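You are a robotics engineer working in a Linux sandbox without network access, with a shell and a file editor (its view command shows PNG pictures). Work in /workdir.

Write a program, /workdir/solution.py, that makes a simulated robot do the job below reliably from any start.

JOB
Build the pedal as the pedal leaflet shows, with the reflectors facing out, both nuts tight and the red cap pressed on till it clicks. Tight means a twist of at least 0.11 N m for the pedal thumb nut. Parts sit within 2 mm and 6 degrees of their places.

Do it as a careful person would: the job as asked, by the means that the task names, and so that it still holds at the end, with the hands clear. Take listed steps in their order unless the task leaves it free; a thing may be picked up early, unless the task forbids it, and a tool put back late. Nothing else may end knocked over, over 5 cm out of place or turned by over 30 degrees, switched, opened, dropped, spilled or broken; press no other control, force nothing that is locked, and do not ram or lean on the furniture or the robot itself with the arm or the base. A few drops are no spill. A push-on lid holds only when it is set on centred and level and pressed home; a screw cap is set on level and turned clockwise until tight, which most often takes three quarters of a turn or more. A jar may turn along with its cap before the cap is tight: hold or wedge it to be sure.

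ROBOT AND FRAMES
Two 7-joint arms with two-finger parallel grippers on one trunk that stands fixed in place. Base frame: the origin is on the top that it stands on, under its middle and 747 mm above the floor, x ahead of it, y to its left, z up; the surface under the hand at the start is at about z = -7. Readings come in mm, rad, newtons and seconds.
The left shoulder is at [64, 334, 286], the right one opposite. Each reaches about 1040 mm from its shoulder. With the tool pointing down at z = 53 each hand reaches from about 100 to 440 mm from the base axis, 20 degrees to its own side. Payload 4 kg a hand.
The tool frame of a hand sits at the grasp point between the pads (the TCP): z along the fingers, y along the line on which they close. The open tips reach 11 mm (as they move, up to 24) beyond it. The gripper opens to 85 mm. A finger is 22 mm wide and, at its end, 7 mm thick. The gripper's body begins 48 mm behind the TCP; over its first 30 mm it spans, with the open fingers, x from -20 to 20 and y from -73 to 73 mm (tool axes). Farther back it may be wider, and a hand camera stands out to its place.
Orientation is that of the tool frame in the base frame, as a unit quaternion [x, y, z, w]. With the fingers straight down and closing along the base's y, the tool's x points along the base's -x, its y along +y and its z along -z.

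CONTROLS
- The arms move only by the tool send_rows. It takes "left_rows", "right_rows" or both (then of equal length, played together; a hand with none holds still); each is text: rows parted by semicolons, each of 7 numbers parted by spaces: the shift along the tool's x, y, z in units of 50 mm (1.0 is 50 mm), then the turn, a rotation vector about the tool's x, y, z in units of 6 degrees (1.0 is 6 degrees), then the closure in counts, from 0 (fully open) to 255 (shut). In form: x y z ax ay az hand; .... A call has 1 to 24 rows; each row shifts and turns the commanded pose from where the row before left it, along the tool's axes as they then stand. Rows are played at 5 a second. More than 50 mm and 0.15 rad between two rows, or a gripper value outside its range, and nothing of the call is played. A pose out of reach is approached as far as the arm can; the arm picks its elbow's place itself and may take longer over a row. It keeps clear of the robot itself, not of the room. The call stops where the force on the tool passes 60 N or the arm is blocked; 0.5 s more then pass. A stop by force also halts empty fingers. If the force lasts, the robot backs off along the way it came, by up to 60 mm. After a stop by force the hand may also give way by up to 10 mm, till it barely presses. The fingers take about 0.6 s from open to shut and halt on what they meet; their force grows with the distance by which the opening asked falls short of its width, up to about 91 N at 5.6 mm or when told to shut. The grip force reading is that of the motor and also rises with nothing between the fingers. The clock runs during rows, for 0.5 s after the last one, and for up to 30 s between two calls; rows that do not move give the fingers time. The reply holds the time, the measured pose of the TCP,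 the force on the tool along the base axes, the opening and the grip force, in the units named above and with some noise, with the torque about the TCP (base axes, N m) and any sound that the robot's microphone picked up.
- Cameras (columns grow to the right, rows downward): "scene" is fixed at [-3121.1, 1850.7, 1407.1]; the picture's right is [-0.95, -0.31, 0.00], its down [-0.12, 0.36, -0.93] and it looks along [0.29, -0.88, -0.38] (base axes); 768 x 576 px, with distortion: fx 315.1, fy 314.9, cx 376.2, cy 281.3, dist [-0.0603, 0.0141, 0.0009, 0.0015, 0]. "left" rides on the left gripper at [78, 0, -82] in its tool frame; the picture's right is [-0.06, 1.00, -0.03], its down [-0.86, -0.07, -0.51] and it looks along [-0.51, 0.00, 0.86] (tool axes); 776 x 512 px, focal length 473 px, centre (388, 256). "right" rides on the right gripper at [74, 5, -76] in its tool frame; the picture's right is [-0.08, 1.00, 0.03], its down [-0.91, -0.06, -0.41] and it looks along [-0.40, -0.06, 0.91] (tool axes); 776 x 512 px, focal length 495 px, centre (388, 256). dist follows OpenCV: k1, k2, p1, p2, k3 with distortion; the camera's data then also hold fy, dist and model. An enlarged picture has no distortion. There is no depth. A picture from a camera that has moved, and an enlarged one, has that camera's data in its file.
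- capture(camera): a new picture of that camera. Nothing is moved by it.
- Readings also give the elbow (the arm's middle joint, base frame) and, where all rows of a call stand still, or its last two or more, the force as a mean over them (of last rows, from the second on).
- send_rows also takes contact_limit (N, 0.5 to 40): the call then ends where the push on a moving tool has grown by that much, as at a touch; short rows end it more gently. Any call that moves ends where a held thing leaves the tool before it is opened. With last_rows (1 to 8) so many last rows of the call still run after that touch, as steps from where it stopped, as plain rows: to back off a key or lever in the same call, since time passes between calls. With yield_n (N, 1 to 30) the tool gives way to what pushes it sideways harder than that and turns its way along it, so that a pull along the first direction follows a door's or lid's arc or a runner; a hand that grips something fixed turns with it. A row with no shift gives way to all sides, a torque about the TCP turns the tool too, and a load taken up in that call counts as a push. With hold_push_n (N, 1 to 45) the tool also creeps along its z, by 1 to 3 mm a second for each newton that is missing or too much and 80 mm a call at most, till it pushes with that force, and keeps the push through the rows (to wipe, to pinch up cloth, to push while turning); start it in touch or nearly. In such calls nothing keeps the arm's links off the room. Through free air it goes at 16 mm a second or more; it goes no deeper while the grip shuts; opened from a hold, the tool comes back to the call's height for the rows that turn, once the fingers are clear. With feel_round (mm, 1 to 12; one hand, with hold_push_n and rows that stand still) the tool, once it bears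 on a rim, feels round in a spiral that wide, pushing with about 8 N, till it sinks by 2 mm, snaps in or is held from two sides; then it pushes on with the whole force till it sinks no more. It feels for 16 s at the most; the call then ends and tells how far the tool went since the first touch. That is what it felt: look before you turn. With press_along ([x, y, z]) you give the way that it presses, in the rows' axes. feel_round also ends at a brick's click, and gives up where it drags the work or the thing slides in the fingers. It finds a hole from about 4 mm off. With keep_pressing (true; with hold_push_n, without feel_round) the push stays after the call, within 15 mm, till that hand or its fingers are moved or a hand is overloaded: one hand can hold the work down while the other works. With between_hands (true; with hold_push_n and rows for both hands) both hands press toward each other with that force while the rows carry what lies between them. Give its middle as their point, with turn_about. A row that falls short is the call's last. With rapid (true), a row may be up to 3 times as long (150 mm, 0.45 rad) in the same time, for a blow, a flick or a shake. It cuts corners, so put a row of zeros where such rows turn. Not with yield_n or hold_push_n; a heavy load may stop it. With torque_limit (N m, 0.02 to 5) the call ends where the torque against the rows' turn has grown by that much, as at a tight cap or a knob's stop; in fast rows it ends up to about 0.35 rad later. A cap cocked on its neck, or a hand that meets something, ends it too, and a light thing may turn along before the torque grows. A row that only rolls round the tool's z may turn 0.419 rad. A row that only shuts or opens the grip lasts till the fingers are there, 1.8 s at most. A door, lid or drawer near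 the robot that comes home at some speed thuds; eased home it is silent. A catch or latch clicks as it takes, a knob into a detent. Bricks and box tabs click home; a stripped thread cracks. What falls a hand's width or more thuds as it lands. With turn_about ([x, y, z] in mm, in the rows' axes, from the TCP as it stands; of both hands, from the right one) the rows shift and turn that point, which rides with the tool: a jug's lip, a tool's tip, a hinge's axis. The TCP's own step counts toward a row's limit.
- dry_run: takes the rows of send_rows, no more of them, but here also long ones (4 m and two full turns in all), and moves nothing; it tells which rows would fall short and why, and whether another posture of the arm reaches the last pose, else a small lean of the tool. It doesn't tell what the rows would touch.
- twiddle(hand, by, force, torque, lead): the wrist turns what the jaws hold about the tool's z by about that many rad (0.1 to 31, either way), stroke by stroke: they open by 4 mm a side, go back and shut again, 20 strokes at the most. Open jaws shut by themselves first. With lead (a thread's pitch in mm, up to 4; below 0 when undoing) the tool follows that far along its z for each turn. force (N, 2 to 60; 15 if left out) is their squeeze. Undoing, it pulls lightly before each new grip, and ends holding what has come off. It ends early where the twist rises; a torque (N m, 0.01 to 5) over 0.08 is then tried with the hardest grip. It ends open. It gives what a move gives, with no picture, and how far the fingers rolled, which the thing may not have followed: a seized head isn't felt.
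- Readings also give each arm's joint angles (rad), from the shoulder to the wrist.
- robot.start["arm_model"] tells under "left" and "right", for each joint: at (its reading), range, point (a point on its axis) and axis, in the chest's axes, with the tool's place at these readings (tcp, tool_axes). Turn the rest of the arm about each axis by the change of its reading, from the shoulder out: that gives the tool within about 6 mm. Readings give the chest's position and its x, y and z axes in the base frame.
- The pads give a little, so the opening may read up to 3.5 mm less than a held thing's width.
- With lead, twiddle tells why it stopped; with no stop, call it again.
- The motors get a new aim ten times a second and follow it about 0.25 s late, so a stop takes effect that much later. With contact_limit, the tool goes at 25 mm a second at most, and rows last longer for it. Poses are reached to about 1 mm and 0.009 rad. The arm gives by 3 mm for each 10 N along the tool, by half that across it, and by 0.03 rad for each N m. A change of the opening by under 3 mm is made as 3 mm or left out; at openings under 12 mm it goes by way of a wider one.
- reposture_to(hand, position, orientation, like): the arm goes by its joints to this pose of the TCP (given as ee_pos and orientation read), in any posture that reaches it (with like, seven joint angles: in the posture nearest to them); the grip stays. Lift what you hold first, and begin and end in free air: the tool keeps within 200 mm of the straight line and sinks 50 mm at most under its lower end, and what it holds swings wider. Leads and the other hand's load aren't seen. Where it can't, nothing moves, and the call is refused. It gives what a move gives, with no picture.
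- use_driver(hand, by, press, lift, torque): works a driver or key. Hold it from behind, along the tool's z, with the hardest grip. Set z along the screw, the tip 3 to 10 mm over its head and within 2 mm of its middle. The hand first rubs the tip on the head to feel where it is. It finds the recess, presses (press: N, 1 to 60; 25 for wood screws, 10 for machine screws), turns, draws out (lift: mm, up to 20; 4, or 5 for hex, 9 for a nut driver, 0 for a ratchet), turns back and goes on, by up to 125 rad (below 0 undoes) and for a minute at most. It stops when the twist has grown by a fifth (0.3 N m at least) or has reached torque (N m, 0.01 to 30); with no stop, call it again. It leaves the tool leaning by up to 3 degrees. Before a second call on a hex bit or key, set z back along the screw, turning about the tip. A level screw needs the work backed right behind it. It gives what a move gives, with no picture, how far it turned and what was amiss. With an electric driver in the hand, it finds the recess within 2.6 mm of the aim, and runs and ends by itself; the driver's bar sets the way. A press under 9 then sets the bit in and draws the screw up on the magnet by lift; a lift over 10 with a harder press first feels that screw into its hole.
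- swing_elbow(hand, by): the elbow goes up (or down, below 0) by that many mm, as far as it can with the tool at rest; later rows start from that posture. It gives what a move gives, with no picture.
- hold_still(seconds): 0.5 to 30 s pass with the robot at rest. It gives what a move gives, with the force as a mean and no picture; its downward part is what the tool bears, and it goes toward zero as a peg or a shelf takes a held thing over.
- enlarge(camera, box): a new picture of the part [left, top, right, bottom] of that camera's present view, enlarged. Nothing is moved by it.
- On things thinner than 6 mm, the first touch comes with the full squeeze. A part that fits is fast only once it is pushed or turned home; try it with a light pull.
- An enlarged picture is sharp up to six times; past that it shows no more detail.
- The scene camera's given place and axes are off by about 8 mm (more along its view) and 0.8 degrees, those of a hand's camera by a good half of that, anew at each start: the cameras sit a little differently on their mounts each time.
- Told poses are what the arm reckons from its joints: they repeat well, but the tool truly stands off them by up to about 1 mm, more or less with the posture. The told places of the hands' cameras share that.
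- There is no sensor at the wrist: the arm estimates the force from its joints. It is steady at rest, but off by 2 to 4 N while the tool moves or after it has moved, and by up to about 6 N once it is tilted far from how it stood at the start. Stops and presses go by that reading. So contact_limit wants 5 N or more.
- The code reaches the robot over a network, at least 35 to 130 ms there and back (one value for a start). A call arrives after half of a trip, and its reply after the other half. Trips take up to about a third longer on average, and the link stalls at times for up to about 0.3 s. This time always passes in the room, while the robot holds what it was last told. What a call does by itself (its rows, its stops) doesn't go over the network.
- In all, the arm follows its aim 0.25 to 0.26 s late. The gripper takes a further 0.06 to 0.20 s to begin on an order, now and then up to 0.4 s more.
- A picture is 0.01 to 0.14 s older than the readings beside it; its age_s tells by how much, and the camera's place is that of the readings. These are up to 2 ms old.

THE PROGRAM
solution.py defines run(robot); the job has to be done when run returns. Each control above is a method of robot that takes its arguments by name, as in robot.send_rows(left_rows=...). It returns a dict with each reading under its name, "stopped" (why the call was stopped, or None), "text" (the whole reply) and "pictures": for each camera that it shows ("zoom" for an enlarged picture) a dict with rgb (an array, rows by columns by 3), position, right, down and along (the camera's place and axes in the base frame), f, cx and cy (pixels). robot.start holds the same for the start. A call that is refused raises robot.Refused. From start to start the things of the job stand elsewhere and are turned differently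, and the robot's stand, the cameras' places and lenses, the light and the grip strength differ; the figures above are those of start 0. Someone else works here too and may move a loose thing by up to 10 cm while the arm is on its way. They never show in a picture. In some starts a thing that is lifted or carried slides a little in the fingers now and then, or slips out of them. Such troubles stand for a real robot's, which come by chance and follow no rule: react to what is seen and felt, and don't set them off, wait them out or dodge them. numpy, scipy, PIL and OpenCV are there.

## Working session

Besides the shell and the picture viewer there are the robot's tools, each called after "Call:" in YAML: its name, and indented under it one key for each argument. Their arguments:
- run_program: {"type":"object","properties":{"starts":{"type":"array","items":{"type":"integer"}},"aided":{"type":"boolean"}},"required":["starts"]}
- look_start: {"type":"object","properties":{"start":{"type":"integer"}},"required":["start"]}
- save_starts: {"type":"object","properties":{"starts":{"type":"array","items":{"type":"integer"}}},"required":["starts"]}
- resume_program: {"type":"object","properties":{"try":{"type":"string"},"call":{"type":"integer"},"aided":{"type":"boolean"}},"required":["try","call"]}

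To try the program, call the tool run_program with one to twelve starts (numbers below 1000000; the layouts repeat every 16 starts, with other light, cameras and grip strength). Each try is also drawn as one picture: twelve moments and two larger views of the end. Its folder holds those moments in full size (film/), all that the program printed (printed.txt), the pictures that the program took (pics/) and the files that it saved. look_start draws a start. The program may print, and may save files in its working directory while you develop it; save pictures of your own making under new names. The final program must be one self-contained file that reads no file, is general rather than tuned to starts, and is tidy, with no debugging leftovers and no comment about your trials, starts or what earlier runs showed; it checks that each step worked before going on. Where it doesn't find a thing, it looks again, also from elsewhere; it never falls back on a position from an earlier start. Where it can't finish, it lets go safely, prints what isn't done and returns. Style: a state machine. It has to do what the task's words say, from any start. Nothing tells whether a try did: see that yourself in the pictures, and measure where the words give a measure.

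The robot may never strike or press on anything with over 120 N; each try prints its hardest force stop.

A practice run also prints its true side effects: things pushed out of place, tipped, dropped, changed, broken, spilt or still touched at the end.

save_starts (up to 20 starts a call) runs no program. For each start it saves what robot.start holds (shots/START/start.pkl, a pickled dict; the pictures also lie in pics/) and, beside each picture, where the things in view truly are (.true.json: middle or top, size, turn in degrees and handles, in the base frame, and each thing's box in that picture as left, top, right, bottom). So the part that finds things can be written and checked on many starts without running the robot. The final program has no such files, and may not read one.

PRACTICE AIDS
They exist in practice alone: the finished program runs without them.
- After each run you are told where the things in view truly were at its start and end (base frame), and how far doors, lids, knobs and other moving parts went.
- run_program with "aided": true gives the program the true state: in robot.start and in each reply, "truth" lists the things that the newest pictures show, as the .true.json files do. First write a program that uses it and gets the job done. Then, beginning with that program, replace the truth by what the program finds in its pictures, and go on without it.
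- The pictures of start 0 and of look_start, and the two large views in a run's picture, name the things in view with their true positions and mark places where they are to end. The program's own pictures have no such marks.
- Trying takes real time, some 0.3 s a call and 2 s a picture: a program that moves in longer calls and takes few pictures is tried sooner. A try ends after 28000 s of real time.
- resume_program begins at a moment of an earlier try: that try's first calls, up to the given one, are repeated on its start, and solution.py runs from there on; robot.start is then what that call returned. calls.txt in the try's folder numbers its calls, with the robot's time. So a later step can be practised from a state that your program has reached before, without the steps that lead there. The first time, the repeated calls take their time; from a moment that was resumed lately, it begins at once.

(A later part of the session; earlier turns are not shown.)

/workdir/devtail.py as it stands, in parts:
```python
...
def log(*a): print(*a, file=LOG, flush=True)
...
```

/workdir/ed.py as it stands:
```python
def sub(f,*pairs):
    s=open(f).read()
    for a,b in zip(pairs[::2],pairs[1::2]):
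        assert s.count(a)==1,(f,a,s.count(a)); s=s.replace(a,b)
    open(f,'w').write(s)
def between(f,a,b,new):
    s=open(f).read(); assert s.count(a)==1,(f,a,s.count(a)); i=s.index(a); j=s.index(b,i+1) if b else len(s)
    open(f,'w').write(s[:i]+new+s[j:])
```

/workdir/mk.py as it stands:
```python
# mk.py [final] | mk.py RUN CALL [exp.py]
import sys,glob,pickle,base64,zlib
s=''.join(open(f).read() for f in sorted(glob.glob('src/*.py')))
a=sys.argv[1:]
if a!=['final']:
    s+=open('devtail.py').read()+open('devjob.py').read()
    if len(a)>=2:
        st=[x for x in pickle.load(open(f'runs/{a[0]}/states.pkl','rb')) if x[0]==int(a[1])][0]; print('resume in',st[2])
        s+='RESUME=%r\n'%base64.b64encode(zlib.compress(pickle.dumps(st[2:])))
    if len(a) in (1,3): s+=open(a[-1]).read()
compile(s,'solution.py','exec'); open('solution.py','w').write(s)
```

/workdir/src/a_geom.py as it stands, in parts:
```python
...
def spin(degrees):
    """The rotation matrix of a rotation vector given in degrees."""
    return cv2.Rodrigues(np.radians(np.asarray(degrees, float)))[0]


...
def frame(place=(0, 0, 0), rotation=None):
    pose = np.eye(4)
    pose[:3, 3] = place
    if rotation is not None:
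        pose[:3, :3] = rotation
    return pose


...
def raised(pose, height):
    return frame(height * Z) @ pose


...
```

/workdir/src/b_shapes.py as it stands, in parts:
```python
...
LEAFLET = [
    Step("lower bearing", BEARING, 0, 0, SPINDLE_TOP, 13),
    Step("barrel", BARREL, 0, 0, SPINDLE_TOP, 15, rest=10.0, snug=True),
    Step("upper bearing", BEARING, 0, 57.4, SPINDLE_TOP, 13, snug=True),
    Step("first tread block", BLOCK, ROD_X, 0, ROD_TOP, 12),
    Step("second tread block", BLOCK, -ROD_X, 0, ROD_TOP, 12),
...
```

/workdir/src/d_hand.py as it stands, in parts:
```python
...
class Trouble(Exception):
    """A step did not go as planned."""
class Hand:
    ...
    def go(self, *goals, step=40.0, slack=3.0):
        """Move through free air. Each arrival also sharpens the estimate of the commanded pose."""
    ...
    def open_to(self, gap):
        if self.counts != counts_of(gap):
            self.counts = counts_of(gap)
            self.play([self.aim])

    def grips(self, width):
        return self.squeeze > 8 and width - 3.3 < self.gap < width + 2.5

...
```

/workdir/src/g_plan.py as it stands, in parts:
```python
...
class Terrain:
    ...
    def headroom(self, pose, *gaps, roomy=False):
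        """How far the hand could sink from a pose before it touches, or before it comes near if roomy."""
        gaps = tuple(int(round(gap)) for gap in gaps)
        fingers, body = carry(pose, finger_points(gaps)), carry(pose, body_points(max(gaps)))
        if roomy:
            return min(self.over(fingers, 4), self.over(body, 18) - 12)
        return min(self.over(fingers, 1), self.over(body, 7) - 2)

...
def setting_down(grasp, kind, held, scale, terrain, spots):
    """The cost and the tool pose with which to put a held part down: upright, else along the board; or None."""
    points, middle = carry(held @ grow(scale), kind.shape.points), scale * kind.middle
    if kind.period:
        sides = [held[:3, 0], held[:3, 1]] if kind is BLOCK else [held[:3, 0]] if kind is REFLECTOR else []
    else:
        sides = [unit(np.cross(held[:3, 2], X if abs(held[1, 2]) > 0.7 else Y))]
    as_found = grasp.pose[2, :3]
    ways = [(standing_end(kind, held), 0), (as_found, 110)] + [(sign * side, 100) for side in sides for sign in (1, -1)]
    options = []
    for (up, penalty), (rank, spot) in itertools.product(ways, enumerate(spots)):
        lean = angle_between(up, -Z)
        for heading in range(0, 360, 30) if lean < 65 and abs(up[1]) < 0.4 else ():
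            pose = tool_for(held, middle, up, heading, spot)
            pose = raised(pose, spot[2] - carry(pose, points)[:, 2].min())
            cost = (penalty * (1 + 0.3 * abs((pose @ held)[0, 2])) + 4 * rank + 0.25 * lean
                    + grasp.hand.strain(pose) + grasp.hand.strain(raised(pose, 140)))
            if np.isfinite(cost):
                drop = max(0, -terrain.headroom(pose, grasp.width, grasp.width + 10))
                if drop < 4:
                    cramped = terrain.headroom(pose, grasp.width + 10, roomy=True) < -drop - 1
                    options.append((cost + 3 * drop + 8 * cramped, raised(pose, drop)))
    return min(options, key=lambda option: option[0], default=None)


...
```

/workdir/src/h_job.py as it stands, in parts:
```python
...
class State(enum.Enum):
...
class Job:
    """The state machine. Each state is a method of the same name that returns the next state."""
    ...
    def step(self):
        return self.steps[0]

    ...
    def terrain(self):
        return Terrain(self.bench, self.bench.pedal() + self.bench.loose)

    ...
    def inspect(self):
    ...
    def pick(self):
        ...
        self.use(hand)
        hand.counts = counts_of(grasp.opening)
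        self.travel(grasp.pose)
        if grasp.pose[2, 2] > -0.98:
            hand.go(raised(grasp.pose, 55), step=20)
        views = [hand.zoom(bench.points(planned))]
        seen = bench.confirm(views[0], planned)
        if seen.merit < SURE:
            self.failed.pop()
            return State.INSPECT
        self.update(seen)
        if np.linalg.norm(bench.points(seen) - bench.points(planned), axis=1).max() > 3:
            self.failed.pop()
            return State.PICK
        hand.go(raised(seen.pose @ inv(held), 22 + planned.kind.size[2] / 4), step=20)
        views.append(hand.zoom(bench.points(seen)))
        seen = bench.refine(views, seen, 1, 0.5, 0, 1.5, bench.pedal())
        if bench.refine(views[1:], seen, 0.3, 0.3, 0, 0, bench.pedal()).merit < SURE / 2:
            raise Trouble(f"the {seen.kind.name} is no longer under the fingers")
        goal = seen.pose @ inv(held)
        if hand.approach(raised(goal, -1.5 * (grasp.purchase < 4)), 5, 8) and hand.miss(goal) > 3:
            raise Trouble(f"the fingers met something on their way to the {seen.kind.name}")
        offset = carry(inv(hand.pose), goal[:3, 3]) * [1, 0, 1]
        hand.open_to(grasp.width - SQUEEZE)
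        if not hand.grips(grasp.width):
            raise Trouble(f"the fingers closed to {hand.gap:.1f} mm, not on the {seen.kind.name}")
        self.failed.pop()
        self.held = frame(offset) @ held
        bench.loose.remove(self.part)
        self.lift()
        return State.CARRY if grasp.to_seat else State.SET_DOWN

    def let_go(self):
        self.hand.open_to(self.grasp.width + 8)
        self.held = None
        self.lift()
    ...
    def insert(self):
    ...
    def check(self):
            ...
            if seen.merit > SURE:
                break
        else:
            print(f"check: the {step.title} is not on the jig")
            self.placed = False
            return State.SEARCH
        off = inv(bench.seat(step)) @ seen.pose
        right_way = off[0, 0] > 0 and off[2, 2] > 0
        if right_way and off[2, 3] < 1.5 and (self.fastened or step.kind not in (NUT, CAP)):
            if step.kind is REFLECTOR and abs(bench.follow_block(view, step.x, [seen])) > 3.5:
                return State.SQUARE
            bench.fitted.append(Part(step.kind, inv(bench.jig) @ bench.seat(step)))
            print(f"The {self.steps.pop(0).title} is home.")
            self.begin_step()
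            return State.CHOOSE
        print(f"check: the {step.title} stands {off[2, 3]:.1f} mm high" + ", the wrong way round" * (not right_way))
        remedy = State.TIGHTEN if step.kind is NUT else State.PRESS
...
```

View /workdir/v/a.png

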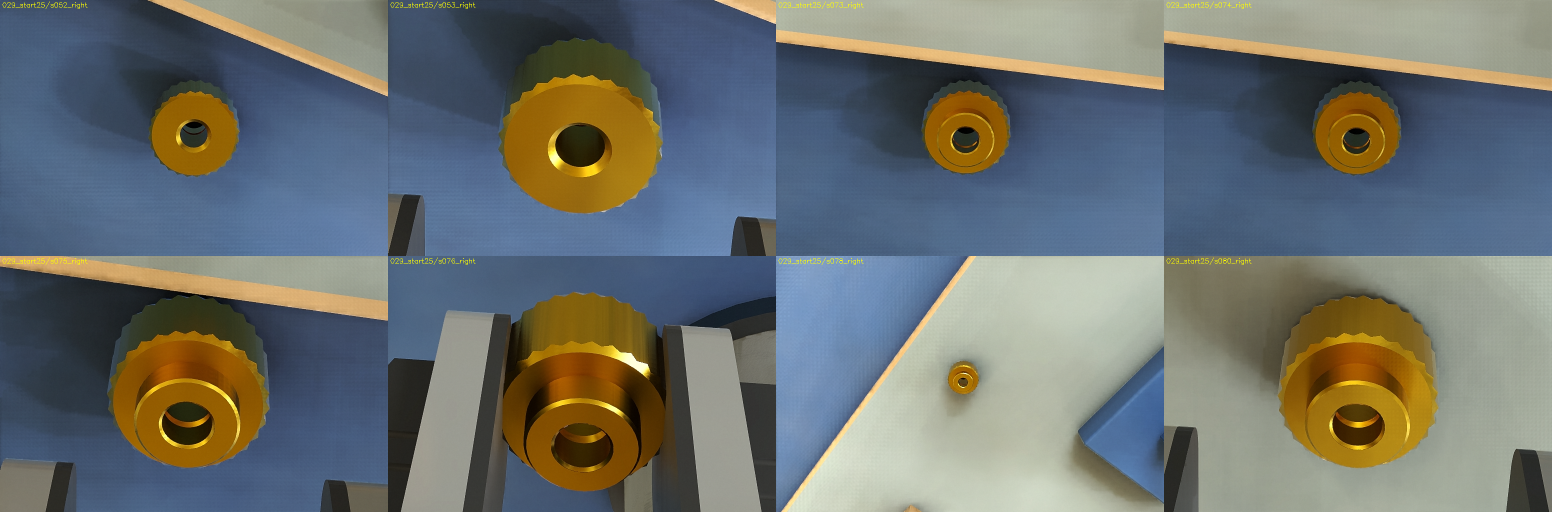

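```bash
cd /workdir && python3 - <<'E'
from ed import *
sub('src/g_plan.py','(as_found, 110)','(as_found, 250)')
sub('src/h_job.py','''        self.failed.pop()
        self.held = frame(offset) @ held
        bench.loose.remove(self.part)
        self.lift()
''','''        self.held = frame(offset) @ held
        self.lift()
        if not hand.grips(grasp.width):
            self.held = None
            raise Trouble(f"the {seen.kind.name} slipped out as it was lifted")
        self.failed.pop()
        bench.loose.remove(self.part)
''',
'''        if right_way and off[2, 3] < 1.5 and (''','''        leeway = min(1.0 + 0.5 * self.visits[State.CHECK], 2.5)
        if right_way and off[2, 3] < leeway and (''')
E
cat > stress.py <<'E'
# dev only: let go of each part early, once, to exercise the recovery
LEAFLET.insert(8, LEAFLET.pop())
DROPPED=set(); RNG=[None]
_lift=Job.lift
def lift(s):
    import inspect
    if s.held is not None and not s.placed and s.step.title not in DROPPED and inspect.stack()[1].function=='pick':
        if RNG[0] is None: RNG[0]=np.random.default_rng(int(abs(s.bench.jig[0,3])*1000))
        DROPPED.add(s.step.title); h=s.hand; r=RNG[0]; a=h.aim
        up=raised(a,45); tip=spin(r.uniform(0,360)*Z)@X*r.uniform(0,22)
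        up2=frame(up[:3,3],spin(tip)@up[:3,:3])
        h.go(up,step=15,slack=np.inf)
        if s.terrain().headroom(up2,40,roomy=True)>0: h.go(up2,slack=np.inf)
        h.open_to(s.grasp.width+10); log('  >> TEST DROP')
        h.go(up,slack=np.inf)
    _lift(s)
Job.lift=lift
def tighten(s):
    log('  >> TEST END'); return State.WITHDRAW
Job.tighten=tighten
E
cat t7.py; python3 t7.py 1 | cut -c1-220
```

```text
# chains of plans for randomly lying parts
exec(open('dev.py').read())
class R: start=pickle.load(open('shots/3/start.pkl','rb'))
hands=[Hand(R,'left'),Hand(R,'right')]
rng=np.random.default_rng(int(sys.argv[1])); from collections import Counter; C=Counter()
def lean(P): return round(np.degrees(np.arcsin(P[2,0])))
for r in list(pickle.load(open('CAL.pkl','rb')))[int(sys.argv[1])%2::2]:
    b,V,T=oldbench(r); del V
    b.loose=[Part(KN[n],p,m) for n,p,m in pickle.load(open(f'v/loose_{r}.pkl','rb'))]
    for st in LEAFLET:
        p=[p for p in b.loose if p.kind is st.kind][0]; seat=frame(b.scale*np.array([st.x,0,st.z]),spin(180*Z*(st.x<0))); b.loose.remove(p); k=st.kind
        ter=Terrain(b,b.pedal()+b.loose)
        wi=rng.integers(len(k.ways)); wi=wi or rng.integers(len(k.ways)); pat=Pattern(k,*k.ways[wi],b.scale)
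        while 1:
            xy=carry(b.sized(b.board),[rng.uniform(-400,400),rng.uniform(-170,160),0]); off=b.beyond(xy,b.board,BOARD_OUTLINE)
            if abs(off)<pat.radius: continue
            xy[2]=b.board_z if off<0 else b.table_z
            q=Part(k,frame(xy,spin(rng.uniform(0,360)*Z))@pat.pose,1)
            if ter.over(b.points(q),7)>-1: break
        out=[]; t0=time.time(); res='LOOP'
        for n in range(5):
            b.loose.append(q)
            try: g=plan_grasp(q,b.jig@seat,b,hands,[])
            except Trouble: res='FAIL'; b.loose.remove(q); break
            b.loose.remove(q); out.append('%s%d/%d c%.0f>%d/%d'%(g.hand.name[0].upper(),heading_of(g.pose),lean(g.pose),g.cost,heading_of(g.goal),lean(g.goal)))
            if g.to_seat: res=n; break
            q=Part(k,g.goal@inv(g.pose)@q.pose,1); q.pose=raised(q.pose,b.board_z-b.points(q)[:,2].min())
        C[k.name,int(wi),res]+=1
        if res not in (0,1) or len(sys.argv)>2: print(r[9:],k.name,wi,xy.round(),res,'%.1fs'%(time.time()-t0),' | '.join(out),flush=True)
        b.fitted.append(Part(st.kind,seat))
print(sorted(C.items(),key=str))
2 reflector 1 [155. 114.  -9.] 2 3.5s R50/0 c15>90/0 | R-90/45 c31>-30/-45 | L-30/0 c0>-90/0
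2 thumb nut 1 [203. 246.   2.] 2 8.7s R155/60 c33>90/-30 | L90/45 c26>29/-45 | L-45/0 c0>-90/0
4 reflector 1 [276.  54.   4.] 2 2.4s R70/0 c6>90/0 | L90/30 c27>29/-60 | R29/0 c0>87/0
4 red cap 1 [ 322. -452.   -8.] 2 8.0s L-110/60 c36>-90/-30 | R-90/45 c24>-30/-45 | R60/0 c0>87/0
8 bearing 1 [231. 211.   5.] LOOP 12.9s R32/0 c15>90/0 | R90/0 c7>90/0 | R90/0 c7>90/0 | R90/0 c7>90/0 | R90/0 c7>90/0
8 bearing 1 [ 134. -150.   -6.] LOOP 12.4s L-49/0 c23>-90/0 | R90/0 c7>90/0 | R90/0 c7>90/0 | R90/0 c7>90/0 | R90/0 c7>90/0
8 red cap 2 [  88. -418.   -6.] 2 4.4s R-48/-38 c30>0/0 | R-90/45 c24>-30/-45 | R52/0 c0>87/0
10 reflector 2 [290. 133.   2.] 2 2.3s R63/0 c5>90/0 | L90/30 c24>29/-60 | L-60/0 c0>-90/0
10 thumb nut 1 [144. 216. -10.] 2 8.6s R171/60 c36>90/-30 | L90/45 c23>29/-45 | L-45/0 c0>-90/0
12 tread block 3 [247.  87.   8.] 2 3.6s R3/0 c6>90/0 | L90/30 c25>29/-60 | R-60/0 c2>87/0
12 thumb nut 2 [145. 329.  -4.] 2 6.9s R-10/-20 c14>90/-20 | L-90/-38 c10>-149/52 | L-59/0 c0>-92/0
12 thumb nut 1 [391.  97.  -4.] 2 19.7s L-129/52 c27>-90/-38 | R90/-38 c18>150/52 | L-60/0 c0>-92/0
12 red cap 2 [ 326. -237.    8.] 2 16.5s L7/0 c3>-90/0 | L-90/-38 c10>-149/52 | L-59/0 c0>-92/0
14 bearing 1 [304. 205.   5.] LOOP 14.5s R40/10 c8>90/10 | R90/0 c7>90/0 | R90/0 c7>90/0 | R90/0 c7>90/0 | R90/0 c7>90/0
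14 red cap 1 [432. 358.  -7.] 2 7.6s R1/52 c32>90/-38 | L90/45 c23>29/-45 | R45/0 c0>85/0
16 thumb nut 1 [207.  13.   5.] 2 16.7s R-169/60 c38>90/-30 | L-90/-30 c8>-149/60 | L-59/0 c1>-84/0
16 red cap 2 [ 421. -301.   -7.] 2 14.9s R-8/0 c5>90/0 | R90/-38 c10>150/52 | L-60/0 c1>-84/0
32 thumb nut 1 [ 268. -394.    4.] 2 9.0s L-127/60 c33>-90/-30 | R89/-38 c10>150/52 | L-60/0 c1>-84/0
[(('barrel', 0, 0), 4), (('barrel', 1, 0), 1), (('barrel', 1, 1), 4), (('bearing', 0, 0), 6), (('bearing', 1, 'LOOP'), 3), (('bearing', 1, 0), 4), (('bearing', 1, 1), 5), (('end plate', 0, 0), 9), (('red cap', 1, 2), 2),
```

```bash
cd /workdir && python3 - <<'E'
from ed import *
sub('src/g_plan.py','''                if drop < 4:''','''                if drop < (4 if kind.tall else 9):''','cost + 3 * drop + 8 * cramped','cost + drop * max(drop, 3) + 8 * cramped')
E
(python3 t7.py 1 | grep -v " 2 [0-9.]*s " | cut -c1-900) & (python3 t7.py 2 | grep -v " 2 [0-9.]*s " | cut -c1-900); wait; python3 mk.py stress.py
```

```text
[(('barrel', 0, 0), 4), (('barrel', 1, 0), 1), (('barrel', 1, 1), 4), (('bearing', 0, 0), 6), (('bearing', 1, 0), 4), (('bearing', 1, 1), 6), (('bearing', 1, 2), 2), (('end plate', 0, 0), 9), (('red cap', 1, 2), 2), (('red cap', 2, 0), 3), (('red cap', 2, 1), 2), (('red cap', 2, 2), 2), (('reflector', 0, 0), 1), (('reflector', 1, 1), 4), (('reflector', 1, 2), 2), (('reflector', 2, 1), 10), (('reflector', 2, 2), 1), (('thumb nut', 0, 0), 1), (('thumb nut', 1, 2), 5), (('thumb nut', 2, 0), 3), (('thumb nut', 2, 1), 3), (('thumb nut', 2, 2), 1), (('thumb nut', 3, 0), 5), (('tread block', 0, 0), 1), (('tread block', 1, 0), 3), (('tread block', 1, 1), 3), (('tread block', 2, 0), 1), (('tread block', 2, 1), 6), (('tread block', 3, 1), 3), (('tread block', 3, 2), 1)]
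5 end plate 0 [343. 176.   4.] FAIL 0.0s 
[(('barrel', 0, 0), 3), (('barrel', 1, 0), 5), (('barrel', 1, 1), 1), (('barrel', 1, 2), 1), (('bearing', 1, 0), 10), (('bearing', 1, 1), 5), (('bearing', 1, 2), 5), (('end plate', 0, 'FAIL'), 1), (('end plate', 0, 0), 9), (('red cap', 0, 0), 1), (('red cap', 1, 2), 4), (('red cap', 2, 0), 1), (('red cap', 2, 1), 2), (('red cap', 2, 2), 2), (('reflector', 0, 0), 1), (('reflector', 1, 1), 6), (('reflector', 2, 1), 12), (('reflector', 2, 2), 1), (('thumb nut', 0, 0), 2), (('thumb nut', 1, 2), 3), (('thumb nut', 2, 0), 3), (('thumb nut', 2, 1), 4), (('thumb nut', 2, 2), 3), (('thumb nut', 3, 0), 5), (('tread block', 0, 0), 2), (('tread block', 1, 0), 1), (('tread block', 1, 1), 2), (('tread block', 1, 2), 1), (('tread block', 2, 0), 2), (('tread block', 2, 1), 7), (('tread block', 2, 2), 1), (('tread block', 3, 1), 4)]
```

Call:
run_program:
  starts: [27,29,30]
  aided: true

```text
start 27: the program ran to its end; ended at 1448 s after 829 calls; force stops 0; side effects: none; picture: runs/030_start27/film.png
truly, at the start (base frame, mm): pedal leaflet middle [531.0, -237.0, 119.0], turned -96.0 degrees; cassette leaflet middle [588.0, 284.0, 119.0], turned -92.0 degrees; pedal board middle [268.0, 63.0, 4.0], turned -92.0 degrees; pedal spindle in its jig middle [216.0, 64.0, 58.0], turned -92.0 degrees
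truly, at the end (base frame, mm): pedal barrel middle [216.0, 66.0, 71.0], turned 106.0 degrees; rubber tread block middle [218.0, 95.0, 71.0], turned 87.0 degrees; rubber tread block middle [216.0, 37.0, 71.0], turned -92.0 degrees; pedal end plate middle [217.0, 66.0, 103.0], turned 87.0 degrees; pedal thumb nut middle [145.0, 46.0, -3.0], turned 86.0 degrees; pedal thumb nut middle [201.0, -69.0, 9.0], turned 171.0 degrees
pick: the bearing slipped out as it was lifted
inspect: no bearing is where one was thought to be
The lower bearing is home.
pick: the barrel slipped out as it was lifted
The barrel is home.
pick: the bearing slipped out as it was lifted
The upper bearing is home.
pick: the tread block slipped out as it was lifted
The first tread block is home.
pick: the right arm can't follow the planned way
pick: the tread block slipped out as it was lifted
The second tread block is home.
pick: the reflector slipped out as it was lifted
The first reflector is home.
pick: the reflector slipped out as it was lifted
The second reflector is home.
pick: the end plate slipped out as it was lifted
The end plate is home.
pick: the red cap slipped out as it was lifted
inspect: no red cap is where one was thought to be
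The red cap is home.
pick: the thumb nut slipped out as it was lifted
pick: the thumb nut slipped out as it was lifted
Not done: first thumb nut, second thumb nut

start 29: the program ran to its end; ended at 1361 s after 803 calls; force stops 0; side effects: none; picture: runs/030_start29/film.png
truly, at the start (base frame, mm): rubber tread block middle [294.0, 211.0, 36.0], turned -178.0 degrees; rubber tread block middle [140.0, -81.0, 25.0], turned 114.0 degrees; pedal thumb nut middle [377.0, -236.0, 12.0], turned 122.0 degrees; cassette leaflet middle [569.0, 214.0, 119.0], turned -87.0 degrees; pedal leaflet middle [583.0, -236.0, 119.0], turned -92.0 degrees; pedal board middle [266.0, -29.0, 7.0], turned -87.0 degrees; bicycle bell middle [758.0, -18.0, 41.0], turned -41.0 degrees
truly, at the end (base frame, mm): pedal bearing middle [213.0, -32.0, 48.0], turned 25.0 degrees; pedal bearing middle [213.0, -32.0, 105.0], turned 27.0 degrees; rubber tread block middle [214.0, -62.0, 76.0], turned -89.0 degrees; pedal reflector middle [211.0, 6.0, 75.0], turned 95.0 degrees; rubber tread block middle [212.0, -3.0, 76.0], turned 92.0 degrees; pedal reflector middle [214.0, -70.0, 75.0], turned 91.0 degrees; pedal end plate middle [213.0, -32.0, 109.0], turned -87.0 degrees; pedal thumb nut middle [106.0, -141.0, 1.0], turned -21.0 degrees; pedal thumb nut middle [214.0, -59.0, 121.0], turned -155.0 degrees; dust cap middle [213.0, -32.0, 117.0], turned -65.0 degrees
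pick: the bearing slipped out as it was lifted
The lower bearing is home.
pick: the barrel slipped out as it was lifted
pick: the left arm can't follow the planned way
The barrel is home.
pick: the bearing slipped out as it was lifted
The upper bearing is home.
pick: the tread block slipped out as it was lifted
The first tread block is home.
pick: the tread block slipped out as it was lifted
The second tread block is home.
pick: the reflector slipped out as it was lifted
The first reflector is home.
pick: the reflector slipped out as it was lifted
The second reflector is home.
pick: the end plate slipped out as it was lifted
The end plate is home.
pick: the red cap slipped out as it was lifted
The red cap is home.
pick: the thumb nut slipped out as it was lifted
Not done: first thumb nut, second thumb nut

start 30: the program ran to its end; ended at 1081 s after 655 calls; force stops 0; side effects: none; picture: runs/030_start30/film.png
truly, at the start (base frame, mm): rubber tread block middle [396.0, 271.0, 34.0], turned -92.0 degrees; pedal reflector middle [337.0, 338.0, 33.0], turned 85.0 degrees; rubber tread block middle [351.0, 273.0, 34.0], turned 97.0 degrees; pedal reflector middle [325.0, 240.0, 33.0], turned -95.0 degrees; pedal end plate middle [332.0, -151.0, 17.0], turned -107.0 degrees; dust cap middle [412.0, -171.0, 0.0], turned -61.0 degrees; pedal leaflet middle [565.0, -219.0, 125.0], turned -101.0 degrees; cassette leaflet middle [619.0, 270.0, 125.0], turned -95.0 degrees; pedal board middle [288.0, 65.0, 6.0], turned -95.0 degrees; pedal spindle in its jig middle [237.0, 69.0, 60.0], turned -95.0 degrees
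truly, at the end (base frame, mm): pedal bearing middle [238.0, 68.0, 46.0], turned 172.0 degrees; pedal bearing middle [238.0, 69.0, 100.0], turned 63.0 degrees; pedal barrel middle [238.0, 69.0, 73.0], turned -96.0 degrees; pedal reflector middle [347.0, 353.0, 6.0], turned 176.0 degrees; rubber tread block middle [235.0, 40.0, 73.0], turned -94.0 degrees; pedal reflector middle [326.0, 240.0, 33.0], turned -95.0 degrees; pedal end plate middle [332.0, -151.0, 17.0], turned -107.0 degrees; pedal thumb nut middle [121.0, -67.0, 0.0], turned 31.0 degrees; pedal thumb nut middle [277.0, -139.0, 11.0], turned 19.0 degrees; dust cap middle [412.0, -171.0, 0.0], turned -61.0 degrees
pick: the bearing slipped out as it was lifted
The lower bearing is home.
pick: the barrel slipped out as it was lifted
The barrel is home.
pick: the bearing slipped out as it was lifted
The upper bearing is home.
pick: the tread block slipped out as it was lifted
insert: the first tread block stops 2.6 mm above its seat
The first tread block is home.
pick: the tread block slipped out as it was lifted
The second tread block is home.
pick: the reflector slipped out as it was lifted
Not done: first reflector, second reflector, end plate, red cap, first thumb nut, second thumb nut
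```

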